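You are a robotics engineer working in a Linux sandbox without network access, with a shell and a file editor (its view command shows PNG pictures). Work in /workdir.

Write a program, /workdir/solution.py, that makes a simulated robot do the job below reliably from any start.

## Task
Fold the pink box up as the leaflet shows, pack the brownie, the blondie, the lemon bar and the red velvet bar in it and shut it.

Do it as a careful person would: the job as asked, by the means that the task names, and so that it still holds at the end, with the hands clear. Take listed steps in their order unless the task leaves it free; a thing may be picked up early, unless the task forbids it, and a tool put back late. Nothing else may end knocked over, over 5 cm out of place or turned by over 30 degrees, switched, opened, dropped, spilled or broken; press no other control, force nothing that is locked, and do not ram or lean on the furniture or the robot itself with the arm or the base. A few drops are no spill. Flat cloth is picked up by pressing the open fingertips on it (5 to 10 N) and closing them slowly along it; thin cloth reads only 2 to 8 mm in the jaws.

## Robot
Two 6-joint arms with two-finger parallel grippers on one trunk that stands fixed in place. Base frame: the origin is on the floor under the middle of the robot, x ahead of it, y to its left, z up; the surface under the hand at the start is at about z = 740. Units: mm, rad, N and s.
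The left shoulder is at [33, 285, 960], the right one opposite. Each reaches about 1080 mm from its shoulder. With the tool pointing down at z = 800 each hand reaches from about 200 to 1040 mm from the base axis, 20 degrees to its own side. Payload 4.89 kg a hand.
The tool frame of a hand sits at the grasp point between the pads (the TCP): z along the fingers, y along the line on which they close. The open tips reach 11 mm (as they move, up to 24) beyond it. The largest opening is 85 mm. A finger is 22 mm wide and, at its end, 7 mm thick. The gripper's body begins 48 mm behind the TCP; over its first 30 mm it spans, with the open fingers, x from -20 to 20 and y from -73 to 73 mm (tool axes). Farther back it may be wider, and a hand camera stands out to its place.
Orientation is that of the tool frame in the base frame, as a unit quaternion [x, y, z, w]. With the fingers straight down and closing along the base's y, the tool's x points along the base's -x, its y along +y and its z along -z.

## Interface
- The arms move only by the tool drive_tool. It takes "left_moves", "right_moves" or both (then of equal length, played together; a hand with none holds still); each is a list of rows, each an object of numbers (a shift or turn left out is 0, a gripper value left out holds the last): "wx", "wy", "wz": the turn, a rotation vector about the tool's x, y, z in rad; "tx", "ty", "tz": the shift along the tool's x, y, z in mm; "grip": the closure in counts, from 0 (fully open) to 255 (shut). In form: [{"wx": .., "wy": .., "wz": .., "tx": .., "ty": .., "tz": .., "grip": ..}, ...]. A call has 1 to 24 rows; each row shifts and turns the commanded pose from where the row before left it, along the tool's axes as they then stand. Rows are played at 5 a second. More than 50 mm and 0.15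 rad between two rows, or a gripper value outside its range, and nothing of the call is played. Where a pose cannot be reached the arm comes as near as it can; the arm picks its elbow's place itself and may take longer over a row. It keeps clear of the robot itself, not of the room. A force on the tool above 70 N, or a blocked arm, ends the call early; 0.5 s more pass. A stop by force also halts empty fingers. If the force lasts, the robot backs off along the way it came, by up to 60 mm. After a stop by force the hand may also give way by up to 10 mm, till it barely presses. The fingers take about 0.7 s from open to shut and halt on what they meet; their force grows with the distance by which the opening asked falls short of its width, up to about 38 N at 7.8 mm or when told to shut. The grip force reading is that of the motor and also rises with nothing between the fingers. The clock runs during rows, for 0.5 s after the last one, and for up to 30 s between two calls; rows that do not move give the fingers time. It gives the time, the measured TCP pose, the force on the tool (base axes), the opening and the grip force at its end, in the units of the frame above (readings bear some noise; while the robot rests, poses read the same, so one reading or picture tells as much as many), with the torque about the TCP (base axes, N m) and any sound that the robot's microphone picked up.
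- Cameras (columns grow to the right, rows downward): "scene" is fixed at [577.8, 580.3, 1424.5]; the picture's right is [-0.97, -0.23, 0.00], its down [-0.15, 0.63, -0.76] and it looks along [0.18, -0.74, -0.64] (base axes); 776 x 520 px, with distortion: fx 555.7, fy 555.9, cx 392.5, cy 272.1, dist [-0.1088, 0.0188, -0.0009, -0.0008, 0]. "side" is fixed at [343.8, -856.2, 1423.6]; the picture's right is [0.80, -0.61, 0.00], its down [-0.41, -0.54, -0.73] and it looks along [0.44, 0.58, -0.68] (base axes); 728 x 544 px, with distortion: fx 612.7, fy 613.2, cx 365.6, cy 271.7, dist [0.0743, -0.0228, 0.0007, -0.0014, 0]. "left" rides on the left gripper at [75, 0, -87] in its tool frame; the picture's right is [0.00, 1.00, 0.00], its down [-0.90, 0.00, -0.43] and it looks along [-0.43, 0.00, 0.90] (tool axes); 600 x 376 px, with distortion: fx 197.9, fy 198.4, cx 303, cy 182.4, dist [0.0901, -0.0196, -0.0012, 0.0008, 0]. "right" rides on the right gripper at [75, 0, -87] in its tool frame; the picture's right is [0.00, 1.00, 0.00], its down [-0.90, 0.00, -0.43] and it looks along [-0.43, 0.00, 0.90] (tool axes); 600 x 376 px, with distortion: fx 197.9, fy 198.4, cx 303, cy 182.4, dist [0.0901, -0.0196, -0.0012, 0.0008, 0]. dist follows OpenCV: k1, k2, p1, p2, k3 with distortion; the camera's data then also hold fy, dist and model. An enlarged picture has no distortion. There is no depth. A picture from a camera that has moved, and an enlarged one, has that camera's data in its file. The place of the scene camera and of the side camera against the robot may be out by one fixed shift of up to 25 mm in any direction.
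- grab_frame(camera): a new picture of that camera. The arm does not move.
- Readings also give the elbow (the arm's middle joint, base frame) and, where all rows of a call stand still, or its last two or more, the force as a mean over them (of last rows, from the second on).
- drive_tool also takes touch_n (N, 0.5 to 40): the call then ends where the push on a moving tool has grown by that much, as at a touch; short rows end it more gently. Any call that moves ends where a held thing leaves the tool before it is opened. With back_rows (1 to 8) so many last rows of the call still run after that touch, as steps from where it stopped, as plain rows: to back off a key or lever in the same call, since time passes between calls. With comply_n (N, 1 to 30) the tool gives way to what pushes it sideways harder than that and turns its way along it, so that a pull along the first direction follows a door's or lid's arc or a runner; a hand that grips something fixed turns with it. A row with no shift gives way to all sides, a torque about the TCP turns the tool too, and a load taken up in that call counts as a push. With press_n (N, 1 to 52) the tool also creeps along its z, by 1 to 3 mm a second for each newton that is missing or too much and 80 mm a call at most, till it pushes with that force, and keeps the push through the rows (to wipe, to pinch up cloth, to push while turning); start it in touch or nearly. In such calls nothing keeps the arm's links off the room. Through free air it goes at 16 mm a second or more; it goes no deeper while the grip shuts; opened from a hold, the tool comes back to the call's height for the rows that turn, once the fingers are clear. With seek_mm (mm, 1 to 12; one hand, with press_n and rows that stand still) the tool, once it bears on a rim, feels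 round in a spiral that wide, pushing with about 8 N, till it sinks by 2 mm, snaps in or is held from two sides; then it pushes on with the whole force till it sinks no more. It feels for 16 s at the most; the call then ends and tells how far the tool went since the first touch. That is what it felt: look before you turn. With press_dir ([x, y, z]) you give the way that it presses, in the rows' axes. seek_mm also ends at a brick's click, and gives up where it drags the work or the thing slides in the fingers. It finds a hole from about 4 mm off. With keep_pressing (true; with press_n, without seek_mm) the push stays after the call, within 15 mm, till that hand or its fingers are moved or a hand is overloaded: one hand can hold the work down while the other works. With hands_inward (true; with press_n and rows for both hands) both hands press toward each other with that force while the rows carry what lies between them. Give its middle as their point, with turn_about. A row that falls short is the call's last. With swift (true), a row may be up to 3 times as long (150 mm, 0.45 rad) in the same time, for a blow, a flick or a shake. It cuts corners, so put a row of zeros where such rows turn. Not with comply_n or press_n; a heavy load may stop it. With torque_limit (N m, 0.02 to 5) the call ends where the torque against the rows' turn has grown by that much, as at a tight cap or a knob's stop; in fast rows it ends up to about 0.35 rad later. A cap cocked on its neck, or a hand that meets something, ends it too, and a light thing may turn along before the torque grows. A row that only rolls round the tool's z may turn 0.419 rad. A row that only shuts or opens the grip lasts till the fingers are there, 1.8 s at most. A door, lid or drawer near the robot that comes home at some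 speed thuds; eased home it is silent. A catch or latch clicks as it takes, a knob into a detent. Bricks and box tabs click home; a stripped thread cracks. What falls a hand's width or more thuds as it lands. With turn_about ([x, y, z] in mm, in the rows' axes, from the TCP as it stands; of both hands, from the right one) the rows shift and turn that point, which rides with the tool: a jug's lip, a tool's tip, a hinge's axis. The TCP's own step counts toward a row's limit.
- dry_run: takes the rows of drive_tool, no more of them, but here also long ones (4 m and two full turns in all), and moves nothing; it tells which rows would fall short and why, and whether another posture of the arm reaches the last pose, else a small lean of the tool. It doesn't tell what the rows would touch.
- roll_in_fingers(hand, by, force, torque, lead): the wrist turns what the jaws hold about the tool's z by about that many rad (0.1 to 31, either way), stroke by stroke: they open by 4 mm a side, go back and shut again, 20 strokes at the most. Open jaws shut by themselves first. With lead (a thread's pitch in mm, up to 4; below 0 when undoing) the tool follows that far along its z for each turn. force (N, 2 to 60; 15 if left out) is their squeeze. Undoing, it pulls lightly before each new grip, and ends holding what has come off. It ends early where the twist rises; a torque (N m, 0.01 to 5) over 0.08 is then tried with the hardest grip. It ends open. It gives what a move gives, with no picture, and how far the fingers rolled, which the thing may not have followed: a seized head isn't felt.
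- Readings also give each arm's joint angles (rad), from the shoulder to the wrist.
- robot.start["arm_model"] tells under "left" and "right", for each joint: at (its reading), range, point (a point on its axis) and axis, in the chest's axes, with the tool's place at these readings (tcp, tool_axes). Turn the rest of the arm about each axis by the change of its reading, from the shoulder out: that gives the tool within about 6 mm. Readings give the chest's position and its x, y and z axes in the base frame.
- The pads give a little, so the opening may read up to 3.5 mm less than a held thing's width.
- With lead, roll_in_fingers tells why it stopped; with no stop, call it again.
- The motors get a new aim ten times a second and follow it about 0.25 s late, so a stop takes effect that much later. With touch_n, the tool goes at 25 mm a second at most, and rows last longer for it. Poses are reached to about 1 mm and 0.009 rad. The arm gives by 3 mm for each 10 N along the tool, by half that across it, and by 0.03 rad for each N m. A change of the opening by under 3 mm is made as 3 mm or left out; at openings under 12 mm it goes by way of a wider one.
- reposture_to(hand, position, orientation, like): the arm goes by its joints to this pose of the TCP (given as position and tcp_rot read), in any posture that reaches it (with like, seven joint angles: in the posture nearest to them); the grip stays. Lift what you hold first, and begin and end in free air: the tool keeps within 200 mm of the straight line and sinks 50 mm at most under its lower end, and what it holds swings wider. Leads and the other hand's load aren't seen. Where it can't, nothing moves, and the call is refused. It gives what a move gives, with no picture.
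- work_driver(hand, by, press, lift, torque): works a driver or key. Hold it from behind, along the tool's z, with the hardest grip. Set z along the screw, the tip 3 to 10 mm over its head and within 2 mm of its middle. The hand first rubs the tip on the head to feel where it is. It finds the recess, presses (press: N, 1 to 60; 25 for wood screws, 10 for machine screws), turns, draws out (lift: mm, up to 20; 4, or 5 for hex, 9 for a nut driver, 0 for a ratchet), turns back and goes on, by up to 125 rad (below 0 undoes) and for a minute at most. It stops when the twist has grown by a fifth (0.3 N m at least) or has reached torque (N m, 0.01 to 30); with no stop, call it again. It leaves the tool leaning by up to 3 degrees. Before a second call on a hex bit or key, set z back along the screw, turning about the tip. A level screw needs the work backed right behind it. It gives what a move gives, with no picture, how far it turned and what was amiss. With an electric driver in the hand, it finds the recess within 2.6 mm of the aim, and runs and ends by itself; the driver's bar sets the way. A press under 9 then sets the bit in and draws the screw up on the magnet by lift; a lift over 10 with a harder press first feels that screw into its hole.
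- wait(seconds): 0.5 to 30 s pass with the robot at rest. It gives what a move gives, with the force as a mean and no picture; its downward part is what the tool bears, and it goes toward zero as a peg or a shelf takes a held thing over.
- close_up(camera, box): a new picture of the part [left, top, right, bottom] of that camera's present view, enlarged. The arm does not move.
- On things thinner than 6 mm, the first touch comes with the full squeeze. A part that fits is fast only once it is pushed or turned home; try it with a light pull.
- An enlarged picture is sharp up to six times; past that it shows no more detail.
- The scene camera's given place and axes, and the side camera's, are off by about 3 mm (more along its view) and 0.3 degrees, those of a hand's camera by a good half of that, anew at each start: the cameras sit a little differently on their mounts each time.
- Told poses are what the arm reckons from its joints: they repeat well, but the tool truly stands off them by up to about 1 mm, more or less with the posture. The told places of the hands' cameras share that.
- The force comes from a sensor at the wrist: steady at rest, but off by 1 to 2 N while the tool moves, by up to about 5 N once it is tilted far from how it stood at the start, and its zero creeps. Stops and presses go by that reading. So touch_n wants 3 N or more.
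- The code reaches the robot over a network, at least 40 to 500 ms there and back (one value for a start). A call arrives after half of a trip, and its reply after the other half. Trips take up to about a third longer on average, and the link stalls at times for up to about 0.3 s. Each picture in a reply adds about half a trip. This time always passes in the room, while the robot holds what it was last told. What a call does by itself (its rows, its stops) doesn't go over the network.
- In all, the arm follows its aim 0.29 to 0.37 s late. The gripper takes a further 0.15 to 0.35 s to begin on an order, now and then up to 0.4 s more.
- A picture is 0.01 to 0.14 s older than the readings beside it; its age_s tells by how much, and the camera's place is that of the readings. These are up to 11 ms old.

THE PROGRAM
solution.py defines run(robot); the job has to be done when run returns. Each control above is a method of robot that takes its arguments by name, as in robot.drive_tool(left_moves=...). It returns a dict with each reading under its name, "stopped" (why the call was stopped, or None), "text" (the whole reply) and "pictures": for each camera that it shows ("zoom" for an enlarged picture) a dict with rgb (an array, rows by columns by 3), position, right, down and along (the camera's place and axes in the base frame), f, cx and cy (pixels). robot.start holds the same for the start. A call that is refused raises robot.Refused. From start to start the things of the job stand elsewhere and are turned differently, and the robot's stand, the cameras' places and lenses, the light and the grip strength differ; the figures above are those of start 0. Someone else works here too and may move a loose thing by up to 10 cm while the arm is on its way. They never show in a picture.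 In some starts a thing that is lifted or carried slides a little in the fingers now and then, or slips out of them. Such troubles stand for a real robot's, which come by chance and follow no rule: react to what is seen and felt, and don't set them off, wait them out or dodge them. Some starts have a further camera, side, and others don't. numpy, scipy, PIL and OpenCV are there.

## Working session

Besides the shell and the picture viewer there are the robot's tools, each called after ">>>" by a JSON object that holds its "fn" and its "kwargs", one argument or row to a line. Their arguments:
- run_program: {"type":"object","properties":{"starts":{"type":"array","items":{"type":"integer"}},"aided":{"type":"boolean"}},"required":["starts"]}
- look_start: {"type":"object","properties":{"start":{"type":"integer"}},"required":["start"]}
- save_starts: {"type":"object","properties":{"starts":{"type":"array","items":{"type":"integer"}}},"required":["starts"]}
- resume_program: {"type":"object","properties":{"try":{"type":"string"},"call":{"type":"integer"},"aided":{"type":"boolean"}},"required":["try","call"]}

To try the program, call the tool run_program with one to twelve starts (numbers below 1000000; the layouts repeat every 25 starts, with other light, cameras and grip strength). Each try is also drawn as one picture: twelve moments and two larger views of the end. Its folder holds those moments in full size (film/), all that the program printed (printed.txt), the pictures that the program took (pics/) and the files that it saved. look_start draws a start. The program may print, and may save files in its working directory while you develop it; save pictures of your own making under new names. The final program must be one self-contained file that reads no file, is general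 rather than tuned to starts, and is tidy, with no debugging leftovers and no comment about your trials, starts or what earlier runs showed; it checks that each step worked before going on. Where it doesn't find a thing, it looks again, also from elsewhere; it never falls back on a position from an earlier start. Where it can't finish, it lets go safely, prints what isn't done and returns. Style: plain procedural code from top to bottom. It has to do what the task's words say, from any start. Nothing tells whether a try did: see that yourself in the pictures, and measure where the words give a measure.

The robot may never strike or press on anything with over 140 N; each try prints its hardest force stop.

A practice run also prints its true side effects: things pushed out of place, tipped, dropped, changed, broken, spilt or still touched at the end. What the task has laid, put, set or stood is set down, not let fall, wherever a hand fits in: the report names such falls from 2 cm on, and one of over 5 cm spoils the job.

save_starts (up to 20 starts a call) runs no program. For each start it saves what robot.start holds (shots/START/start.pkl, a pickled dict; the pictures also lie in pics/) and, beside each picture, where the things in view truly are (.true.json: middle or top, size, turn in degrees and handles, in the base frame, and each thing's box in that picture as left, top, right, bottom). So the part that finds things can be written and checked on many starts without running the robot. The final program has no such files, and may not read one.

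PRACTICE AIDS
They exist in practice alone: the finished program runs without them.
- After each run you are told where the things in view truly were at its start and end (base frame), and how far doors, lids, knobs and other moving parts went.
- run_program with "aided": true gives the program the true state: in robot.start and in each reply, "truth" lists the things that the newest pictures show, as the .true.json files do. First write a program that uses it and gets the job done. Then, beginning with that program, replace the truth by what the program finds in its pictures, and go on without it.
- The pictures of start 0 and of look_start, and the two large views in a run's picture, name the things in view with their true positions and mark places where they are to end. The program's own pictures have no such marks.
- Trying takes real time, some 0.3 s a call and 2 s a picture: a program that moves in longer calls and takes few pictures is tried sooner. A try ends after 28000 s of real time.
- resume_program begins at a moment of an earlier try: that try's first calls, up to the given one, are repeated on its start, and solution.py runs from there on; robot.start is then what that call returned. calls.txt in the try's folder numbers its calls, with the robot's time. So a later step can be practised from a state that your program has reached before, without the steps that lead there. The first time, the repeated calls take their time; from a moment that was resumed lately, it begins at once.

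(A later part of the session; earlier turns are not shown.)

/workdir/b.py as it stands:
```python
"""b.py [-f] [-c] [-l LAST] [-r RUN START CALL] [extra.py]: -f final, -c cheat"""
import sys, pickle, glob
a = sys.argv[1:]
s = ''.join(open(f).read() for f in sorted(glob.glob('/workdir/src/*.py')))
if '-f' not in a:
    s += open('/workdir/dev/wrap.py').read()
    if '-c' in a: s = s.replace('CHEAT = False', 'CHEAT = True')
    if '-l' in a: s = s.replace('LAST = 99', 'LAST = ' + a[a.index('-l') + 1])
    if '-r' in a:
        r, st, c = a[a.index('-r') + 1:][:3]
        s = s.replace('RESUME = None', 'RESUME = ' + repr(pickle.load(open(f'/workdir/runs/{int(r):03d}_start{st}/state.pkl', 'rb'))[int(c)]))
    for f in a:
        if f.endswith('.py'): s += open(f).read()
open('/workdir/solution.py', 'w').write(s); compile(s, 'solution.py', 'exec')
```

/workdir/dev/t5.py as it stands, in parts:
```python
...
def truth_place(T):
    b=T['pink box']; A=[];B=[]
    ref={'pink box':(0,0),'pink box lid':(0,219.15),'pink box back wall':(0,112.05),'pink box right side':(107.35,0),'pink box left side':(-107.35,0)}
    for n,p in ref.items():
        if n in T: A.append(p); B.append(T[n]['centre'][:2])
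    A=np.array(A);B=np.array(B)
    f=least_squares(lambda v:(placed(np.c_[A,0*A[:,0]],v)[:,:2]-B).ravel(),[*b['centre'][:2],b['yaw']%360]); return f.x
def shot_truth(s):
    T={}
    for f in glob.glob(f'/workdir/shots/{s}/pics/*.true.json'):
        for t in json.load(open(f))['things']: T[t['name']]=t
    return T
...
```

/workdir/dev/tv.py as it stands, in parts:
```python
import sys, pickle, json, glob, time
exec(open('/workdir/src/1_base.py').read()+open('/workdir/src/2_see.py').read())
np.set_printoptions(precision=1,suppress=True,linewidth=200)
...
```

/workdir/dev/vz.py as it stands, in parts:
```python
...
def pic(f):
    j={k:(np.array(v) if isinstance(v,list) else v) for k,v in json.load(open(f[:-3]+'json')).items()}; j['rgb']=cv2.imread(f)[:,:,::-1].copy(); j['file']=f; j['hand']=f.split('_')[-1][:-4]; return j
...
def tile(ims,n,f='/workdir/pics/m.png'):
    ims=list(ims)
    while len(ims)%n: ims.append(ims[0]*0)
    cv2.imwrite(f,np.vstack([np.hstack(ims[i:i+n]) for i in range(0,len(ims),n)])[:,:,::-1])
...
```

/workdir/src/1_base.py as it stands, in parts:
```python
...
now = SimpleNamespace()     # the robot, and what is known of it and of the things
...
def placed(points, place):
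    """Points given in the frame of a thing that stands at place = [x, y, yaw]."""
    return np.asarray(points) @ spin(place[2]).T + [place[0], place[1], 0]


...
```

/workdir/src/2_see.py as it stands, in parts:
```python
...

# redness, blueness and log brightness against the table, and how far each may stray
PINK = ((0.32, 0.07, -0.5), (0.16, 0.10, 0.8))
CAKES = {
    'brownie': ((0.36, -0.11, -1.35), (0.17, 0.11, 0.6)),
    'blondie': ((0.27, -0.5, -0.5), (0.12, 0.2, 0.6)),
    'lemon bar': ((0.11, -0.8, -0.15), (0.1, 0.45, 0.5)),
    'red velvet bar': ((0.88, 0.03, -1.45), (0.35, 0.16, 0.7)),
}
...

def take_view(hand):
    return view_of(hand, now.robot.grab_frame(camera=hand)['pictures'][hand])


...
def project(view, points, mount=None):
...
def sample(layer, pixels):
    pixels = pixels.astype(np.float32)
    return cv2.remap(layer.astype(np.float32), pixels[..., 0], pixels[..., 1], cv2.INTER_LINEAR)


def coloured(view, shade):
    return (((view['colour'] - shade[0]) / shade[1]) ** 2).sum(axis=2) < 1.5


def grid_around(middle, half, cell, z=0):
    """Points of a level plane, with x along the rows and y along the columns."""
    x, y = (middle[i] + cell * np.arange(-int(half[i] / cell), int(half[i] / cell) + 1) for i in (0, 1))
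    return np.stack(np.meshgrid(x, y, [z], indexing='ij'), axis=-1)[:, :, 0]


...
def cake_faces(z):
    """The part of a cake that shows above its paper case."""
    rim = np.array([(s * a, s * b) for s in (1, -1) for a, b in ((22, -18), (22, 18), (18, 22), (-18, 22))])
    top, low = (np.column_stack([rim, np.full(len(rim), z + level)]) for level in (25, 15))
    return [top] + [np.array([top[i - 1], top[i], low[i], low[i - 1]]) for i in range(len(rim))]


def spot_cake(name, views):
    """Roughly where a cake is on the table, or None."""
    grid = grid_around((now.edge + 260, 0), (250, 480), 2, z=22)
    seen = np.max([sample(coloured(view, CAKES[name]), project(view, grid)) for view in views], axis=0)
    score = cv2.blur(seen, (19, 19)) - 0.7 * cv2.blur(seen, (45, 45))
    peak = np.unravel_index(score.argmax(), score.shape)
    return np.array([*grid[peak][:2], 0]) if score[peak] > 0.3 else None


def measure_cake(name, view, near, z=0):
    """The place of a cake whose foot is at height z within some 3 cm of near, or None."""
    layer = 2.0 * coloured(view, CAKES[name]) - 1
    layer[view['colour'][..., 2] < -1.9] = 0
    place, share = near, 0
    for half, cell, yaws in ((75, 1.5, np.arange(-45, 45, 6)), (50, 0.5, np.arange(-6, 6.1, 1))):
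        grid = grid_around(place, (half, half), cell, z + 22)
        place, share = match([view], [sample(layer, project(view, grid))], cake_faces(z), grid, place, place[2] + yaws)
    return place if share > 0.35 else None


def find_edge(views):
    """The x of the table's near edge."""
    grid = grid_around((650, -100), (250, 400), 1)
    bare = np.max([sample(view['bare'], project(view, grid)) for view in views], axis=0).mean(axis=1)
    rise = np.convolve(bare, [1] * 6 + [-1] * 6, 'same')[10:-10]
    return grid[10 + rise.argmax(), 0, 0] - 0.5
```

View /workdir/pics/m.png

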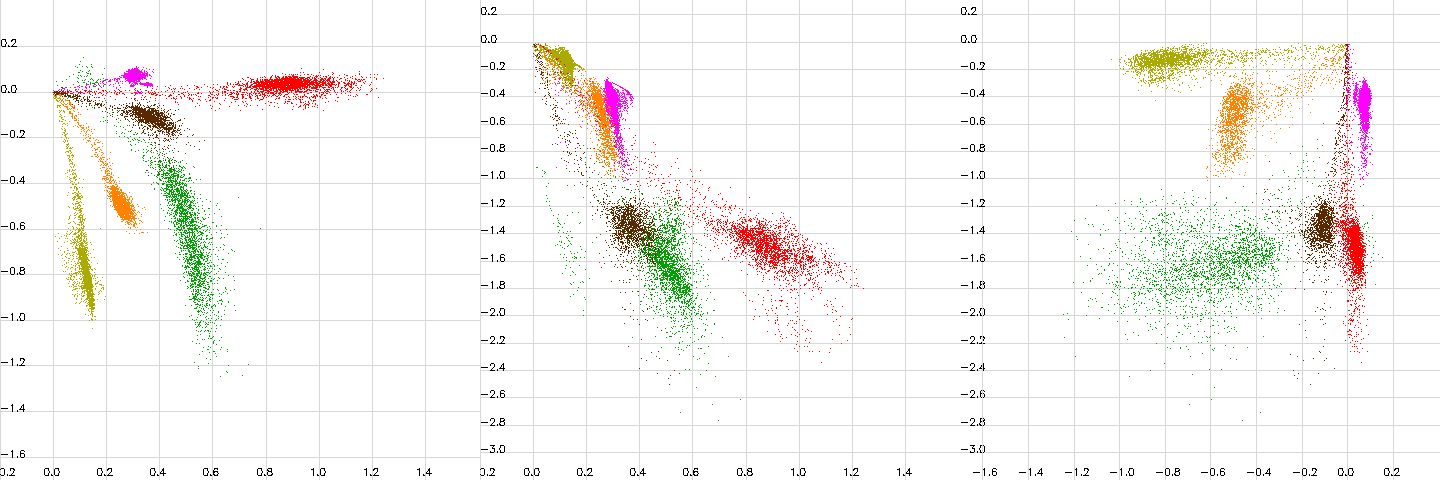

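```bash
cd /workdir; cat > dev/t10.py <<'E'
exec(open('/workdir/dev/t5.py').read().split("if __name__")[0])
for s in range(15):
    T=shot_truth(s)
    print(s,truth_place(T).round(),'cakes',[[int(a) for a in T[c]['centre'][:2]] for c in CAKES])
    print('     ',[(n,[int(a) for a in t.get('centre',t.get('top'))[:2]]) for n,t in T.items() if not n.startswith(('pink box','letter','goal')) and n not in CAKES][:6])
E
python3 dev/t10.py
```

```text
0 [ 839. -284.  158.] cakes [[717, 206], [865, 101], [757, 56], [872, 226]]
      []
1 [ 787. -133.  211.] cakes [[860, 176], [899, 62], [771, 133], [986, 122]]
      [('teal stop peg', [800, 395]), ('peg block', [800, 395])]
2 [ 870. -260.  160.] cakes [[898, 61], [649, 154], [815, 106], [693, -129]]
      [('teal stop peg', [750, 345]), ('peg block', [750, 345])]
3 [ 758. -264.  147.] cakes [[831, 154], [832, 33], [664, 27], [897, 231]]
      [('teal stop peg', [750, 395]), ('peg block', [750, 395])]
4 [ 773. -297.  159.] cakes [[798, 129], [687, -16], [781, -33], [870, 11]]
      [('teal stop peg', [750, 295]), ('peg block', [750, 295])]
5 [ 807. -234.  174.] cakes [[885, 22], [1021, 19], [961, 244], [789, 222]]
      [('teal stop peg', [850, 345]), ('peg block', [850, 345])]
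6 [737. -62. 176.] cakes [[864, 246], [919, 82], [739, 204], [673, 279]]
      [('teal stop peg', [750, 445]), ('peg block', [750, 445])]
7 [ 785. -143.  183.] cakes [[940, 156], [863, 128], [767, 227], [828, 319]]
      [('teal stop peg', [750, 445]), ('peg block', [750, 445])]
8 [ 775. -105.  211.] cakes [[1023, 76], [917, 130], [780, 163], [1007, -16]]
      [('teal stop peg', [800, 345])]
9 [ 837. -280.  164.] cakes [[906, 171], [892, -40], [712, 236], [652, -3]]
      [('teal stop peg', [750, 345]), ('peg block', [750, 345])]
10 [ 884. -235.  164.] cakes [[820, -2], [863, 138], [761, 258], [681, 114]]
      [('teal stop peg', [750, 345]), ('peg block', [750, 345])]
11 [ 843. -167.  155.] cakes [[651, -47], [712, 197], [834, 97], [822, 308]]
      [('teal stop peg', [750, 395]), ('peg block', [750, 395])]
12 [ 759. -274.  157.] cakes [[775, 131], [853, 85], [969, 61], [767, -7]]
      [('teal stop peg', [750, 345]), ('peg block', [750, 345])]
13 [753. -85. 198.] cakes [[667, 153], [785, 251], [973, 86], [667, 261]]
      [('teal stop peg', [750, 445]), ('peg block', [750, 445])]
14 [ 747. -214.  158.] cakes [[797, 48], [650, 52], [744, 184], [993, 20]]
      [('teal stop peg', [750, 345]), ('peg block', [750, 345])]
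```

```bash
cd /workdir; python3 - <<'E'
p='/workdir/src/2_see.py'; s=open(p).read()
a=s.index("# redness, blueness"); b=s.index("def take_view")
s=s[:a]+'''# the ranges of hue, saturation and brightness, all against the table's white
PINK = ((1, 35), (0.17, 0.58), (0.15, 2))
CAKES = {
    'brownie': ((-33, -3), (0.2, 0.7), (0, 0.5)),
    'blondie': ((-71, -48), (0.3, 0.95), (0.2, 2)),
    'lemon bar': ((-100, -73), (0.35, 2), (0.25, 2)),
    'red velvet bar': ((-10, 13), (0.58, 3), (0, 0.5)),
}


def view_of(hand, picture):
    image = cv2.GaussianBlur(picture['rgb'].astype(np.float32), (0, 0), 0.7) + 4
    palest = image.min(axis=2)
    white = np.median(image[palest >= np.percentile(palest, 93)], axis=0)
    red, green, blue = np.moveaxis(image / white, 2, 0)
    chroma = np.log(red / green) + 1j * np.log(blue / green)
    return dict(picture, hand=hand, colour=(np.angle(chroma, deg=True), np.abs(chroma), green),
                bare=(np.abs(chroma) < 0.15) & (green > 0.42), blush=red - green)


'''+s[b:]
s=s.replace("""    return (((view['colour'] - shade[0]) / shade[1]) ** 2).sum(axis=2) < 1.5
""","""    return np.all([(low < layer) & (layer < high) for layer, (low, high) in zip(view['colour'], shade)], axis=0)
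""")
a=s.index("def spot_cake"); b=s.index("def find_edge")
s=s[:a]+'''def spot_cake(name, views):
    """Roughly where a cake is on the table, or None."""
    grid = grid_around((now.edge + 260, 0), (260, 480), 2, z=22)
    layers = [sample(coloured(view, CAKES[name]), project(view, grid)) for view in views]
    score = np.max([cv2.blur(layer, (19, 19)) - 0.7 * cv2.blur(layer, (45, 45)) for layer in layers], axis=0)
    peak = np.unravel_index(cv2.blur(score, (5, 5)).argmax(), score.shape)
    return np.array([*grid[peak][:2], 0]) if score[peak] > 0.4 else None


def measure_cake(name, view, near, z=0):
    """The place of a cake whose foot is at height z within some 3 cm of near, or None."""
    layer = cv2.GaussianBlur(2.0 * coloured(view, CAKES[name]) - 1, (0, 0), 1.5)
    place, share = near, 0
    for half, cell, yaws in ((75, 1.5, np.arange(-45, 45, 6)), (50, 0.5, np.arange(-6, 6.1, 1))):
        grid = grid_around(place, (half, half), cell, z + 22)
        place, share = match([view], [sample(layer, project(view, grid))], cake_faces(z), grid, place, place[2] + yaws)
    return place if share > 0.3 else None


'''+s[b:]
open(p,'w').write(s)
E
cat > dev/t11.py <<'E'
exec(open('/workdir/dev/t5.py').read().split("if __name__")[0])
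M={2:[-0.24,-0.54,-1.38,-0.02,0.01,-0.13],5:[1.56,0.44,0,-0.08,0.01,0.11],14:[3.35,-0.04,-0.13,-0.02,-0.08,0.23]}
C=[(2,15,'red velvet bar',693,-129,0),(2,17,'red velvet bar',693,-129,0),(2,24,'red velvet bar',720,93,42),(2,29,'red velvet bar',720,90,0),(5,14,'brownie',885,22,0),(5,20,'brownie',888,152,40),(5,25,'brownie',885,152,0),
(14,15,'blondie',650,52,0),(14,17,'blondie',650,52,0),(14,25,'blondie',649,144,41),(14,30,'blondie',650,144,0),(14,37,'brownie',797,48,0),(14,44,'brownie',830,128,40),(14,49,'brownie',829,128,0)]
_m=match
def match(*a):
    global sh
    r=_m(*a); sh=r[1]; return r
ims=[]
for st,n,c,x,y,z in C:
    now.mount={'left':np.array(M[st])}; p=pic(f'/workdir/runs/032_start{st}/pics/{n:03d}_left.png'); v=view_of('left',p)
    r=measure_cake(c,v,np.array([x+10,y-8,0.]),z); print(st,n,c,z,None if r is None else (r-[x,y,0]),round(sh,2))
    im=p['rgb'].copy(); m=coloured(v,CAKES[c]); im[m]=im[m]//2+np.array([0,100,0],np.uint8)
    im=cv2.resize(im,None,fx=2,fy=2)
    if r is not None:
        for f in cake_faces(z): cv2.polylines(im,[np.round(project(v,placed(f,r))*2+.5).astype(np.int32)],True,(0,0,255),1)
    ims.append(im[260:550,500:700])
tile(ims,7)
E
python3 dev/t11.py; python3 dev/tv.py | cut -c1-190
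```

```text
2 15 red velvet bar 0 [  0.5   1.  -43. ] 0.55
2 17 red velvet bar 0 [ -0.8   0.5 -42. ] 0.55
2 24 red velvet bar 42 [ -1.5   0.  -31. ] 0.49
2 29 red velvet bar 0 [ -1.    0.8 -30. ] 0.49
5 14 brownie 0 [-1.  -0.2 -5. ] 0.59
5 20 brownie 40 [-1.5  0.   4. ] 0.5
5 25 brownie 0 [-0.8 -0.5  2. ] 0.56
14 15 blondie 0 [-0.2  1.5 16. ] 0.74
14 17 blondie 0 [-0.8  1.5 16. ] 0.74
14 25 blondie 41 [ 0.2  2.  25. ] 0.45
14 30 blondie 0 [-0.5  0.8 23. ] 0.73
14 37 brownie 0 [-0.2  0.5  5. ] 0.52
14 44 brownie 40 [ 0.   1.5 11. ] 0.51
14 49 brownie 0 [-0.2 -0.2 10. ] 0.53
0 edge 638.5 True err [-1.7  2.4  0.2] t0.7  bro 3 - blo 4 [-2  2 -1] lem 7 [-2  1  0] red 10 - t0.2
1 edge 637.5 True err [-0.7 -3.1 -0.3] t0.7  bro 7 - blo 16 - lem 17 - red 9 - t0.2
2 edge 589.5 True err [-1.1  1.2 -0.1] t0.8  bro 17 - blo 10 [-1  0  0] lem 4 [-4  1  0] red 5 [-1  2 -1] t0.2
3 edge 587.5 True err [-2.6 -0.4  0.2] t1.0  bro 20 - blo 10 [-5  6 -1] lem 14 [-1  6 -1] red 22 - t0.2
4 edge 585.5 True err [-2.4  0.2 -0. ] t0.8  bro 15 - blo 5 [-3  3 -2] lem 6 - red 13 - t0.2
5 edge 686.5 True err [-1.4 -1.2  0.1] t0.8  bro 12 - blo 7 [-4 -1  1] lem 15 [-3 -2  1] red 12 - t0.2
6 edge 588.5 True err [-1.4 -3.  -0. ] t0.8  bro 19 [-3  1 -4] blo 8 [-5 -2  6] lem 5 [-4  1 -1] red 17 [-3  1  2] t0.2
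7 edge 586.5 True err [-1.8  2.8 -0.4] t0.9  bro 16 - blo 308 - lem 18 [-1  5 -2] red 23 - t0.2
8 edge 637.5 False err [-0.6 -2.3  0. ] t0.6  bro 8 - blo 2 [ 1 -2 -1] lem 23 [ 0 -2  1] red 8 - t0.2
9 edge 589.5 True err [ 0.5 -1.  -0.1] t0.7  bro 11 - blo 385 - lem 17 [1 1 2] red 3 - t0.2
10 edge 589.5 True err [-0.4  0.3  0.1] t0.7  bro 14 [1 4 2] blo 12 - lem 2 [0 2 0] red 6 [1 4 1] t0.2
11 edge 589.5 True err [-1.1 -0.8 -0.1] t0.8  bro 8 [-1 -1 -1] blo 1 [ 0  0 -1] lem 16 - red 21 [2 1 1] t0.3
12 edge 588.5 True err [-1.4 -3.4 -0.5] t0.9  bro 20 [-3 -2 -1] blo 11 - lem 23 - red 5 [-2 -3  3] t0.2
13 edge 589.5 True err [-1.9 -4.   0.1] t0.9  bro 17 [-2 -4  1] blo 5 [-4 -3  3] lem none red 5 - t0.2
14 edge 587.5 False err [-1.8 -1.7 -0.6] t0.6  bro 23 [-1 -2  0] blo 0 [ 0 -1  1] lem 25 [-1 -2  1] red none t0.2
31 edge 588.5 True err [-2.3 -0.6  0.1] t0.7  bro 418 [ 216 -439   18] blo 17 - lem 6 [-3  0  2] red 11 [-4 -1 -1] t0.2
56 edge 588.5 True err [ 0.5 -2.6  0.1] t0.8  bro 23 - blo 4 [-2 -2  6] lem 4 [-2 -1  0] red 25 - t0.2
81 edge 587.5 True err [-0.7 -2.6 -0.1] t0.7  bro 15 - blo 4 [-2 -4  4] lem 4 [-2  0  2] red 13 [-1  0  1] t0.2
```

View /workdir/pics/m.png

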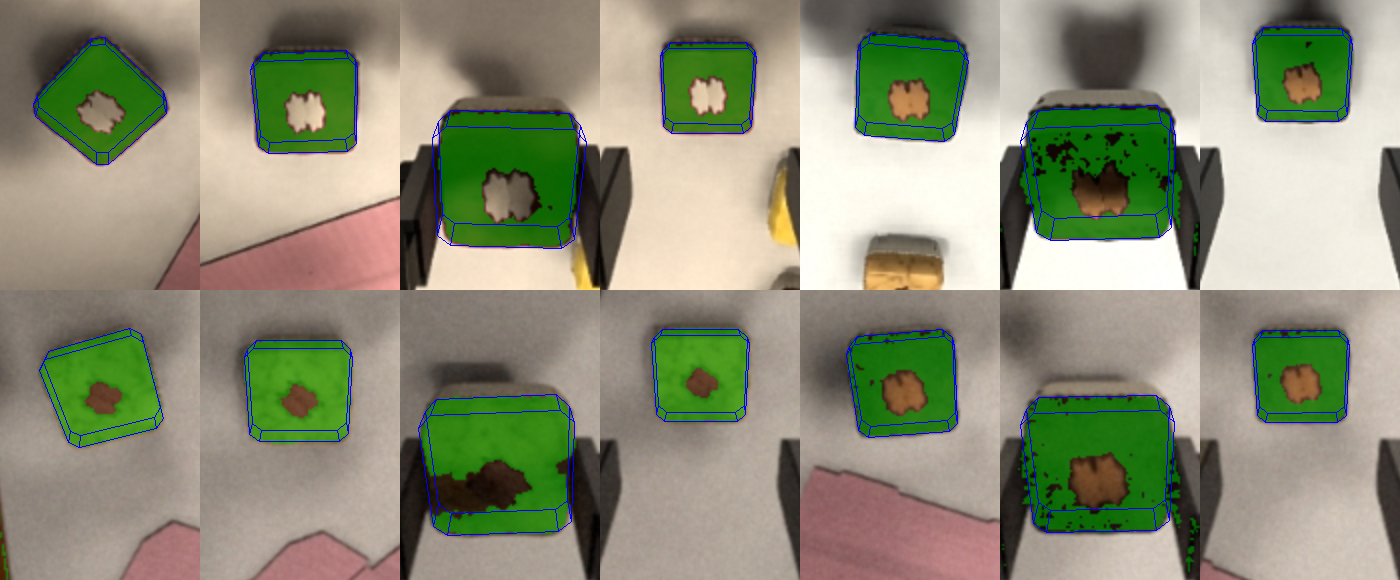

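```bash
cd /workdir; sed -i "s/'blondie': ((-71, -48), (0.3, 0.95), (0.2, 2)),/'blondie': ((-71, -51), (0.3, 0.85), (0.08, 2)),/" src/2_see.py; python3 fake.py 2 5 | tail -8; python3 b.py -c
```

```text
== start 5
   aside brownie [885.  22. 174.] -> [885. 156. 182.] heading 180.0 lean 6.0
   148 crease:759<fold_up:768<fold_wings_and_flap:894 {'clear': (22, 'cam', 'cam', 3)}
   149 crease:761<fold_up:768<fold_wings_and_flap:894 {'clear': (22, 'cam', 'cam', 2)}
   aside blondie [1021.   19.   85.] -> [897. 136. 179.] heading 175.0 lean 39.0
   aside lemon bar [961. 244.  96.] -> [905. 164. 180.] heading 186.0 lean 6.0
The box is folded, packed and shut.
   time 607 calls 275 [[745.0, -142.0, 180.0], [779.0, -26.0, 180.0]]
```

>>> {"fn": "run_program", "kwargs": {
  "starts": [2,5,8,11],
  "aided": true
}}

```text
start 2: the program ran to its end; ended at 739 s after 337 calls; force stops 0; side effects: none; picture: runs/033_start2/film.png
truly, at the start (base frame, mm): pink box middle [870.0, -260.0, 741.0], turned 160.0 degrees; brownie middle [898.0, 61.0, 753.0], turned -51.0 degrees; pink box inside top [870.0, -262.0, 743.0], turned 160.0 degrees; blondie middle [649.0, 154.0, 753.0], turned -57.0 degrees; lemon bar middle [815.0, 106.0, 753.0], turned 143.0 degrees; red velvet bar middle [693.0, -129.0, 753.0], turned 46.0 degrees; pink box right back ear middle [731.0, -327.0, 741.0], turned to 0.0 degrees (shut 90.0, open 0.0); pink box right side middle [770.0, -223.0, 741.0], turned to -0.0 degrees (shut 90.0, open 0.0); teal stop peg middle [750.0, 345.0, 761.0], turned 180.0 degrees; pink box right lid wing middle [702.0, -435.0, 741.0], turned to 0.0 degrees (shut 90.0, open 0.0); peg block middle [750.0, 345.0, 747.0], turned -90.0 degrees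; pink box back wall middle [831.0, -365.0, 741.0], turned to -0.0 degrees (shut 90.0, open 0.0); pink box right front ear middle [809.0, -117.0, 741.0], turned to -0.0 degrees (shut 90.0, open 0.0); letter t tile middle [715.0, 415.0, 752.0], turned -102.0 degrees; pink box lid middle [794.0, -466.0, 741.0], turned to 0.0 degrees (shut 90.0, open 0.0); letter a tile middle [785.0, 415.0, 752.0], turned -70.0 degrees
truly, at the end (base frame, mm): pink box middle [687.0, -89.0, 741.0], turned -179.0 degrees; brownie middle [731.0, -71.0, 756.0], turned 0.0 degrees; pink box inside top [687.0, -91.0, 743.0], turned -179.0 degrees; blondie middle [703.0, -133.0, 756.0], turned -90.0 degrees; lemon bar middle [642.0, -108.0, 756.0], turned -179.0 degrees; red velvet bar middle [668.0, -46.0, 756.0], turned 1.0 degrees; pink box wall top middle [686.0, -6.0, 793.0], turned to 82.8 degrees (shut 90.0, open 0.0); pink box left front ear middle [738.0, -5.0, 767.0], turned to 89.6 degrees (shut 90.0, open 0.0); pink box front wall middle [686.0, -2.0, 767.0], turned to 89.5 degrees (shut 90.0, open 0.0); pink box inner wall middle [686.0, -9.0, 768.0], turned to 96.4 degrees (shut 90.0, open 0.0); pink box lid flap middle [686.0, -14.0, 765.0], turned to 85.1 degrees (shut 90.0, open 0.0); pink box right front ear middle [633.0, -6.0, 767.0], turned to 89.6 degrees (shut 90.0, open 0.0); pink box lid middle [687.0, -96.0, 789.0], turned to 94.6 degrees (shut 90.0, open 0.0); pink box left lid wing middle [762.0, -93.0, 769.0], turned to 96.1 degrees (shut 90.0, open 0.0); pink box left side middle [768.0, -88.0, 767.0], turned to 89.9 degrees (shut 90.0, open 0.0); pink box left back ear middle [741.0, -172.0, 767.0], turned to 89.5 degrees (shut 90.0, open 0.0)
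truly, parts that move: pink box right back ear turns from 90 (shut) to 0 (open) degrees: 0 at the start, -76.1 to 166 on the way, 89.8 at the end; pink box right side turns from 90 (shut) to 0 (open) degrees: -0 at the start, -0 to 160.4 on the way, 89.9 at the end; pink box right lid wing turns from 90 (shut) to 0 (open) degrees: 0 at the start, 0 to 172 on the way, 89.7 at the end; pink box back wall turns from 90 (shut) to 0 (open) degrees: -0 at the start, -1.1 to 90.7 on the way, 87.7 at the end; pink box right front ear turns from 90 (shut) to 0 (open) degrees: -0 at the start, -76.2 to 160.7 on the way, 89.6 at the end; pink box lid turns from 90 (shut) to 0 (open) degrees: 0 at the start, -1.1 to 94.6 on the way, 94.6 at the end; pink box front wall turns from 90 (shut) to 0 (open) degrees: -0 at the start, -0.2 to 90.5 on the way, 89.5 at the end; pink box wall top turns from 90 (shut) to 0 (open) degrees: -0 at the start, -0 to 119.1 on the way, 82.8 at the end
== 0 call 0 t0
<6> spot brownie [893.5  44.    0. ] true [898.  61.   0.]
== 1 call 6 t6
<24> aside red velvet bar [ 693.5 -124.     0. ] -> [722.   90.8 150.5]
<31> e[-0.3 -2.5 -0.6]  | 
cal right True [1.93, 0.4, -3.45, -0.06, 0.03, -0.12] [ 0.4  0.2 -0.4]
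cal left True [-0.22, -0.13, -1.33, -0.05, -0.05, -0.04] [ 0.  -0.3  0.1]
== 2 call 51 t94
<64> e[ 0.6  0.5 -0.4] near side:88 | near=88 eNB=-39 eNF=-39
<80> e[-0.1  0.9  0.5] far side:87 | far=87 eFB=-37 eFF=-37
== 3 call 80 t167
<93> e[0.2 0.4 0.5] near side:82 far side:82 far back ear:77 near back ear:76 | far=83 near=82 eFB=85 eNB=83
<106> e[-0.4  0.3  0.4] near side:82 far side:80 far front ear:82 near front ear:79 | far=80 eFF=83 eNF=83
== 4 call 106 t228
<122> e[-0.2  0.7  0.4] inner wall:69 | h1=5 h2=61 h3=10
  [148] roll_inner_wall:844 heard: click, click
<158> e[-0.2  0.  -0.4] front wall:89 | far=90 near=90 eFF=90 eNF=90 h1=90 h2=82 h3=97
== 5 call 158 t346
== 6 call 167 t364
<180> e[0.5 0.6 0.2] near wing:96 | wN=96
<196> e[0.1 0.6 0.4] far wing:98 | wF=96
<212> e[-0.4  0.7  0.5] flap:60 | flap=60
== 7 call 212 t475
<244> e[-1.3  0.5 -0.7] back wall:42 lid:4 | eFB=94 eNB=94 back=37 lid=8 wN=90
== 8 call 244 t564
<267> brownie z0 true [901.0, 156.0, 753.0]  e[-1.   0.  -3.2]
<267> aside brownie [897.4  61.2  39. ] -> [901. 156. -45.]
<274> brownie z65 true [728.0, -74.0, 814.0]  eNone
== 9 call 278 t626
== 10 call 293 t653
<304> lemon bar z65 true [644.0, -110.0, 815.0] 1 eNone
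== 11 call 308 t679
<316> red velvet bar z65 true [669.0, -52.0, 811.0] 1 e[ 0.2  5.1 -4.7]
== 12 call 320 t700
<337> e[-1.7  0.5 -0.2] lid:91 | eFB=90 eNB=90 back=88 lid=95 flap=85
The box is folded, packed and shut.
end 337 738.0

start 5: the program ran to its end; ended at 426 s after 225 calls; force stops 0; side effects: none; picture: runs/033_start5/film.png
truly, at the start (base frame, mm): pink box middle [807.0, -234.0, 741.0], turned 174.0 degrees; brownie middle [885.0, 22.0, 753.0], turned 174.0 degrees; pink box inside top [807.0, -235.0, 743.0], turned 174.0 degrees; blondie middle [1021.0, 19.0, 753.0], turned 85.0 degrees; lemon bar middle [961.0, 244.0, 753.0], turned 96.0 degrees; red velvet bar middle [789.0, 222.0, 753.0], turned -119.0 degrees; pink box right side middle [700.0, -223.0, 741.0], turned to -0.0 degrees (shut 90.0, open 0.0); pink box right front ear middle [712.0, -111.0, 741.0], turned to -0.0 degrees (shut 90.0, open 0.0); pink box right back ear middle [689.0, -334.0, 741.0], turned to 0.0 degrees (shut 90.0, open 0.0); teal stop peg middle [850.0, 345.0, 761.0], turned 180.0 degrees; peg block middle [850.0, 345.0, 747.0], turned -90.0 degrees; letter t tile middle [815.0, 415.0, 752.0], turned -102.0 degrees; pink box front wall middle [818.0, -122.0, 741.0], turned to -0.0 degrees (shut 90.0, open 0.0); pink box wall top middle [821.0, -93.0, 741.0], turned to -0.0 degrees (shut 90.0, open 0.0); pink box inner wall middle [824.0, -65.0, 741.0], turned to -0.0 degrees (shut 90.0, open 0.0); letter a tile middle [885.0, 415.0, 752.0], turned -70.0 degrees
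truly, at the end (base frame, mm): pink box middle [760.0, -144.0, 741.0], turned -179.0 degrees; brownie middle [855.0, 154.0, 753.0], turned 180.0 degrees; pink box inside top [760.0, -146.0, 743.0], turned -179.0 degrees; blondie middle [1021.0, 19.0, 753.0], turned 85.0 degrees; lemon bar middle [961.0, 244.0, 753.0], turned 96.0 degrees; red velvet bar middle [789.0, 222.0, 753.0], turned -119.0 degrees; pink box inner wall middle [758.0, -40.0, 797.0], turned to 68.6 degrees (shut 90.0, open 0.0); pink box wall top middle [757.0, -20.0, 780.0], turned to 34.1 degrees (shut 90.0, open 0.0); pink box left front ear middle [812.0, -57.0, 768.0], turned to 83.6 degrees (shut 90.0, open 0.0); pink box front wall middle [758.0, -39.0, 759.0], turned to 43.0 degrees (shut 90.0, open 0.0); pink box left back ear middle [816.0, -228.0, 768.0], turned to 85.8 degrees (shut 90.0, open 0.0); pink box right front ear middle [705.0, -59.0, 768.0], turned to 84.4 degrees (shut 90.0, open 0.0); pink box left side middle [843.0, -143.0, 767.0], turned to 87.1 degrees (shut 90.0, open 0.0); pink box right back ear middle [708.0, -233.0, 768.0], turned to 82.2 degrees (shut 90.0, open 0.0); pink box back wall middle [762.0, -257.0, 742.0], turned to 0.1 degrees (shut 90.0, open 0.0); pink box right side middle [677.0, -146.0, 767.0], turned to 87.9 degrees (shut 90.0, open 0.0)
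truly, parts that move: pink box right side turns from 90 (shut) to 0 (open) degrees: -0 at the start, -0 to 160.2 on the way, 87.9 at the end; pink box right front ear turns from 90 (shut) to 0 (open) degrees: -0 at the start, -75.6 to 160.6 on the way, 84.4 at the end; pink box right back ear turns from 90 (shut) to 0 (open) degrees: 0 at the start, -75.6 to 160.9 on the way, 82.2 at the end; pink box front wall turns from 90 (shut) to 0 (open) degrees: -0 at the start, -0.3 to 90.7 on the way, 43 at the end; pink box wall top turns from 90 (shut) to 0 (open) degrees: -0 at the start, -0 to 60.6 on the way, 34.1 at the end; pink box inner wall turns from 90 (shut) to 0 (open) degrees: -0 at the start, -0 to 128.2 on the way, 68.6 at the end; pink box back wall turns from 90 (shut) to 0 (open) degrees: -0 at the start, -0.9 to 0.7 on the way, 0.1 at the end; pink box right lid wing turns from 90 (shut) to 0 (open) degrees: 0 at the start, 0 to 0 on the way, 0 at the end
== 0 call 0 t0
<6> spot brownie [1205.5  218.     0. ] true [885.  22.   0.]
== 1 call 6 t5
<10> spot brownie [1205.5  220.     0. ] true [885.  22.   0.]
<23> aside brownie [885.  22.   0.] -> [854.  152.2 181. ]
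<30> e[-3.8 -0.7  0.5]  | 
cal right True [-0.72, 1.5, 4.83, -0.17, 0.0, 0.01] [-0.1  0.9  0.3]
<47> e[ 0.1 -2.2 -0.3]  | 
cal left True [2.04, 0.23, 0.4, 0.07, 0.04, -0.06] [-0.   0.  -0.2]
== 2 call 50 t77
<63> e[-0.1  0.3  0.1] near side:87 | near=87 eNB=-38 eNF=-38
<79> e[-0.1  0.7 -0. ] far side:85 | far=86 eFB=-37 eFF=-37
== 3 call 79 t143
<92> e[ 0.5  0.5 -0.1] near side:80 far side:83 far back ear:84 near back ear:76 | far=83 near=80 eFB=86 eNB=82
<105> e[-0.2  0.5 -0.1] near side:81 far side:81 far front ear:81 near front ear:82 | far=80 eFF=82 eNF=82
== 4 call 105 t198
<121> e[0.4 0.7 0.1] inner wall:76 | h1=5 h2=6 h3=66
<159> e[-1.5  1.   0.9] front wall:36 | far=87 near=88 eFF=85 eNF=86 h1=52 h2=34 h3=69
<192> e[-1.7 26.2  0.2] front wall:83 | h1=43
<225> e[-1.8 26.7  0.5] front wall:83 | 
Stopped, as the tabs do not lock. Not done: fold the front wall and lock it, draw the box nearer, fold the wings and the flap, raise the back wall, pack the brownie, pack the blondie, pack the lemon bar, pack the red velvet bar, shut the lid
end 225 425.1

start 8: the program ran to its end; ended at 749 s after 357 calls; force stops 0; side effects: none; picture: runs/033_start8/film.png
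truly, at the start (base frame, mm): pink box middle [775.0, -105.0, 741.0], turned -149.0 degrees; brownie middle [1023.0, 76.0, 753.0], turned 34.0 degrees; pink box inside top [776.0, -107.0, 743.0], turned -149.0 degrees; blondie middle [917.0, 130.0, 753.0], turned 48.0 degrees; lemon bar middle [780.0, 163.0, 753.0], turned -47.0 degrees; red velvet bar middle [1007.0, -16.0, 753.0], turned 124.0 degrees; pink box right side middle [683.0, -160.0, 741.0], turned to -0.0 degrees (shut 90.0, open 0.0); pink box right back ear middle [741.0, -256.0, 741.0], turned to 0.0 degrees (shut 90.0, open 0.0); pink box right front ear middle [626.0, -64.0, 741.0], turned to -0.0 degrees (shut 90.0, open 0.0); pink box right lid wing middle [806.0, -346.0, 741.0], turned to 0.0 degrees (shut 90.0, open 0.0); pink box back wall middle [833.0, -202.0, 741.0], turned to -0.0 degrees (shut 90.0, open 0.0); pink box inner wall middle [688.0, 40.0, 741.0], turned to -0.0 degrees (shut 90.0, open 0.0); teal stop peg middle [800.0, 345.0, 761.0], turned 180.0 degrees; pink box lid middle [888.0, -294.0, 741.0], turned to -0.0 degrees (shut 90.0, open 0.0); pink box front wall middle [718.0, -9.0, 741.0], turned to -0.0 degrees (shut 90.0, open 0.0); pink box wall top middle [703.0, 16.0, 741.0], turned to -0.0 degrees (shut 90.0, open 0.0)
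truly, at the end (base frame, mm): pink box middle [736.0, -92.0, 741.0], turned -179.0 degrees; brownie middle [781.0, -75.0, 756.0], turned 90.0 degrees; pink box inside top [736.0, -93.0, 743.0], turned -179.0 degrees; blondie middle [754.0, -136.0, 756.0], turned 1.0 degrees; lemon bar middle [694.0, -111.0, 756.0], turned 1.0 degrees; red velvet bar middle [719.0, -50.0, 756.0], turned 90.0 degrees; pink box wall top middle [735.0, -8.0, 793.0], turned to 81.8 degrees (shut 90.0, open 0.0); pink box left front ear middle [788.0, -8.0, 767.0], turned to 89.6 degrees (shut 90.0, open 0.0); pink box front wall middle [735.0, -5.0, 767.0], turned to 89.5 degrees (shut 90.0, open 0.0); pink box inner wall middle [735.0, -12.0, 768.0], turned to 97.3 degrees (shut 90.0, open 0.0); pink box lid flap middle [735.0, -16.0, 765.0], turned to 86.4 degrees (shut 90.0, open 0.0); pink box right front ear middle [683.0, -9.0, 767.0], turned to 89.6 degrees (shut 90.0, open 0.0); pink box lid middle [736.0, -98.0, 789.0], turned to 93.6 degrees (shut 90.0, open 0.0); pink box left lid wing middle [811.0, -95.0, 769.0], turned to 95.5 degrees (shut 90.0, open 0.0); pink box left side middle [818.0, -91.0, 767.0], turned to 89.6 degrees (shut 90.0, open 0.0); pink box left back ear middle [790.0, -175.0, 767.0], turned to 89.5 degrees (shut 90.0, open 0.0)
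truly, parts that move: pink box right side turns from 90 (shut) to 0 (open) degrees: -0 at the start, -0 to 159.9 on the way, 89.9 at the end; pink box right back ear turns from 90 (shut) to 0 (open) degrees: 0 at the start, -74.8 to 166.8 on the way, 89.8 at the end; pink box right front ear turns from 90 (shut) to 0 (open) degrees: -0 at the start, -74.8 to 160.6 on the way, 89.6 at the end; pink box right lid wing turns from 90 (shut) to 0 (open) degrees: 0 at the start, 0 to 172 on the way, 89.8 at the end; pink box back wall turns from 90 (shut) to 0 (open) degrees: -0 at the start, -1.1 to 90.7 on the way, 88.8 at the end; pink box inner wall turns from 90 (shut) to 0 (open) degrees: -0 at the start, -3.4 to 110.3 on the way, 97.3 at the end; pink box lid turns from 90 (shut) to 0 (open) degrees: -0 at the start, -1 to 93.6 on the way, 93.6 at the end; pink box front wall turns from 90 (shut) to 0 (open) degrees: -0 at the start, -0.3 to 90.5 on the way, 89.5 at the end
== 0 call 0 t0
<6> FAIL e[ 0.6 -3.  -0.1]  | 
<6> spot lemon bar [772.5 144.    0. ] true [780. 163.   0.]
<6> spot red velvet bar [994.5 -28.    0. ] true [1007.  -16.    0.]
== 1 call 6 t5
cal right True [0.08, 1.11, -2.17, -0.11, 0.06, 0.04] [ 0.9 -0.9  0.1]
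<15> e[ 2.6 -1.   0.2]  | 
<30> e[ 1.5 -4.3  0.3]  | 
cal left True [1.1, -1.33, 2.89, 0.12, 0.03, -0.06] [-0.2 -0.7  0.4]
== 2 call 33 t59
<46> e[ 0.4 -0.2 -0.2] near side:87 | near=87 eNB=-38 eNF=-38
<62> e[ 0.4 -0.3  0.7] far side:86 | far=86 eFB=-37 eFF=-37
== 3 call 62 t130
<75> e[ 0.8 -0.6  0.7] near side:81 far side:82 far back ear:89 near back ear:76 | far=82 near=81 eFB=87 eNB=83
<88> e[ 0.1 -0.6  0.6] near side:81 far side:80 far front ear:81 near front ear:80 | far=80 eFF=82 eNF=83
== 4 call 88 t188
<104> e[ 0.2 -1.2  0.7] inner wall:82 | h1=5 h2=64 h3=4
  [126] roll_inner_wall:844 heard: click, click
<136> e[-0.2 -0.4  0.7] front wall:88 | far=89 near=90 eFF=90 eNF=90 h1=90 h2=81 h3=98
== 5 call 136 t289
== 6 call 145 t304
<158> e[-0.7 -0.7  0.4] near wing:100 | wN=96
<174> e[-0.3 -0.9  0.5] far wing:97 | wF=96
<190> e[ 0.3 -0.   0.5] flap:60 | flap=60
== 7 call 190 t410
<222> e[-0.2  0.4 -0.5] back wall:38 lid:6 | eFB=95 eNB=94 back=36 lid=7 wN=90
== 8 call 222 t497
<240> brownie z42 true [857.0, 68.0, 791.0]  e[-4.8  6.   5.1]
<244> aside brownie [970.8  54.2 -53. ] -> [855.   68.5 127.1]
<251> brownie z65 true [780.0, -77.0, 813.0] 1 eNone
== 9 call 255 t554
<277> aside blondie [915.5 130.5 -42. ] -> [858.5  66.2 132.8]
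<284> blondie z65 true [752.0, -140.0, 813.0] 1 e[0.2 3.9 1.5]
== 10 call 288 t606
<298> lemon bar z65 true [694.0, -114.0, 813.0] 1 eNone
== 11 call 302 t629
<324> red velvet bar z42 true [874.0, 72.0, 783.0] 7 eNone
<328> aside red velvet bar [1006.8  -16.2   32. ] -> [872.2  71.  303.7]
<336> red velvet bar z65 true [718.0, -55.0, 818.0]  e[0.9 1.  7.5]
== 12 call 340 t712
<357> e[-1.7  0.  -0.1] lid:87 | eFB=90 eNB=90 back=89 lid=94 flap=86
The box is folded, packed and shut.
end 357 748.1

start 11: the program ran to its end; ended at 587 s after 310 calls; force stops 0; side effects: none; picture: runs/033_start11/film.png
truly, at the start (base frame, mm): pink box middle [842.0, -167.0, 741.0], turned 155.0 degrees; brownie middle [651.0, -47.0, 753.0], turned -165.0 degrees; pink box inside top [842.0, -168.0, 743.0], turned 155.0 degrees; blondie middle [712.0, 197.0, 753.0], turned 180.0 degrees; lemon bar middle [834.0, 97.0, 753.0], turned -30.0 degrees; red velvet bar middle [822.0, 308.0, 753.0], turned -14.0 degrees; pink box right back ear middle [698.0, -222.0, 741.0], turned to 0.0 degrees (shut 90.0, open 0.0); pink box right lid wing middle [660.0, -327.0, 741.0], turned to 0.0 degrees (shut 90.0, open 0.0); teal stop peg middle [750.0, 395.0, 761.0], turned 180.0 degrees; pink box back wall middle [795.0, -268.0, 741.0], turned to -0.0 degrees (shut 90.0, open 0.0); peg block middle [750.0, 395.0, 747.0], turned -90.0 degrees; pink box right side middle [746.0, -121.0, 741.0], turned to -0.0 degrees (shut 90.0, open 0.0); pink box lid middle [749.0, -365.0, 741.0], turned to 0.0 degrees (shut 90.0, open 0.0); letter t tile middle [715.0, 465.0, 752.0], turned -102.0 degrees; pink box lid flap middle [705.0, -458.0, 741.0], turned to 0.0 degrees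 (shut 90.0, open 0.0); letter a tile middle [785.0, 465.0, 752.0], turned -70.0 degrees
truly, at the end (base frame, mm): pink box middle [685.0, -87.0, 741.0], turned -180.0 degrees; brownie middle [729.0, -69.0, 756.0], turned -91.0 degrees; pink box inside top [685.0, -89.0, 743.0], turned -180.0 degrees; lemon bar middle [642.0, -104.0, 756.0], turned -1.0 degrees; red velvet bar middle [667.0, -45.0, 756.0], turned -89.0 degrees; pink box wall top middle [684.0, -3.0, 793.0], turned to 83.6 degrees (shut 90.0, open 0.0); pink box left front ear middle [737.0, -3.0, 767.0], turned to 89.6 degrees (shut 90.0, open 0.0); pink box front wall middle [684.0, 0.0, 767.0], turned to 89.5 degrees (shut 90.0, open 0.0); pink box inner wall middle [684.0, -7.0, 768.0], turned to 95.5 degrees (shut 90.0, open 0.0); pink box lid flap middle [684.0, -12.0, 765.0], turned to 85.9 degrees (shut 90.0, open 0.0); pink box right front ear middle [632.0, -4.0, 767.0], turned to 89.6 degrees (shut 90.0, open 0.0); pink box lid middle [685.0, -93.0, 789.0], turned to 93.9 degrees (shut 90.0, open 0.0); pink box left lid wing middle [760.0, -90.0, 769.0], turned to 95.9 degrees (shut 90.0, open 0.0); pink box left side middle [767.0, -86.0, 767.0], turned to 89.6 degrees (shut 90.0, open 0.0); pink box left back ear middle [739.0, -170.0, 767.0], turned to 89.5 degrees (shut 90.0, open 0.0); pink box back wall middle [686.0, -174.0, 767.0], turned to 88.4 degrees (shut 90.0, open 0.0)
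truly, parts that move: pink box right back ear turns from 90 (shut) to 0 (open) degrees: 0 at the start, -76.1 to 166.9 on the way, 89.8 at the end; pink box right lid wing turns from 90 (shut) to 0 (open) degrees: 0 at the start, 0 to 172 on the way, 89.9 at the end; pink box back wall turns from 90 (shut) to 0 (open) degrees: -0 at the start, -1.1 to 90.6 on the way, 88.4 at the end; pink box right side turns from 90 (shut) to 0 (open) degrees: -0 at the start, -0 to 160.3 on the way, 90 at the end; pink box lid turns from 90 (shut) to 0 (open) degrees: 0 at the start, -1 to 93.9 on the way, 93.9 at the end; pink box lid flap turns from 90 (shut) to 0 (open) degrees: 0 at the start, 0 to 114.6 on the way, 85.9 at the end; pink box right front ear turns from 90 (shut) to 0 (open) degrees: -0 at the start, -76.1 to 161.2 on the way, 89.6 at the end; pink box left back ear turns from 90 (shut) to 0 (open) degrees: 0 at the start, -75.1 to 163.5 on the way, 89.5 at the end
== 0 call 0 t0
<6> spot lemon bar [827.5  82.    0. ] true [834.  97.   0.]
== 1 call 6 t4
<24> aside brownie [649.5 -46.    0. ] -> [649.8  91.7 112.2]
cal right True [0.86, 2.52, -1.89, 0.18, 0.11, -0.12] [ 0.   0.2 -0.1]
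cal left True [-0.17, -2.34, 4.41, -0.04, -0.13, -0.05] [-0.9  0.5 -0.3]
== 2 call 51 t77
<64> e[-0.9  0.5  0.1] near side:79 | near=87 eNB=-38 eNF=-38
<80> e[-0.3  0.2  0.1] far side:85 | far=86 eFB=-37 eFF=-37
== 3 call 80 t140
<93> e[-0.6  0.2 -0. ] near side:81 far side:82 far back ear:82 near back ear:80 | far=83 near=81 eFB=82 eNB=82
<106> e[-1.1  0.2 -0. ] near side:81 far side:80 far front ear:83 near front ear:85 | far=80 eFF=82 eNF=82
== 4 call 106 t192
<122> e[-1.1 -0.1  0.1] inner wall:66 | h1=6 h2=62 h3=6
  [144] roll_inner_wall:844 heard: click, click
<154> e[-0.3  0.2  0.1] front wall:89 | far=89 near=90 eFF=90 eNF=90 h1=90 h2=83 h3=96
== 5 call 154 t282
== 6 call 163 t297
<176> e[-0.7  0.   0.4] near wing:100 | wN=96
<192> e[-1.2 -0.2  0.4] far wing:98 | wF=96
<208> e[-0.5  0.1  0.5] flap:59 | flap=59
== 7 call 208 t392
<240> e[-0.9  0.8  0.3] back wall:37 lid:4 | eFB=92 eNB=93 back=35 lid=6 wN=90
== 8 call 240 t470
<248> brownie z65 true [729.0, -73.0, 815.0] 2 eNone
== 9 call 252 t491
<260> blondie z65 true [701.0, -137.0, 817.0]  e[0.8 3.4 1.3]
== 10 call 264 t509
<275> lemon bar z65 true [644.0, -110.0, 813.0] 2 eNone
== 11 call 279 t530
<289> red velvet bar z65 true [667.0, -51.0, 815.0] 1 e[1.3 4.2 1.3]
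== 12 call 293 t553
<310> e[-3.2  0.2  0.7] lid:87 | eNB=90 back=88 lid=94 flap=86
The box is folded, packed and shut.
end 310 587.0
```

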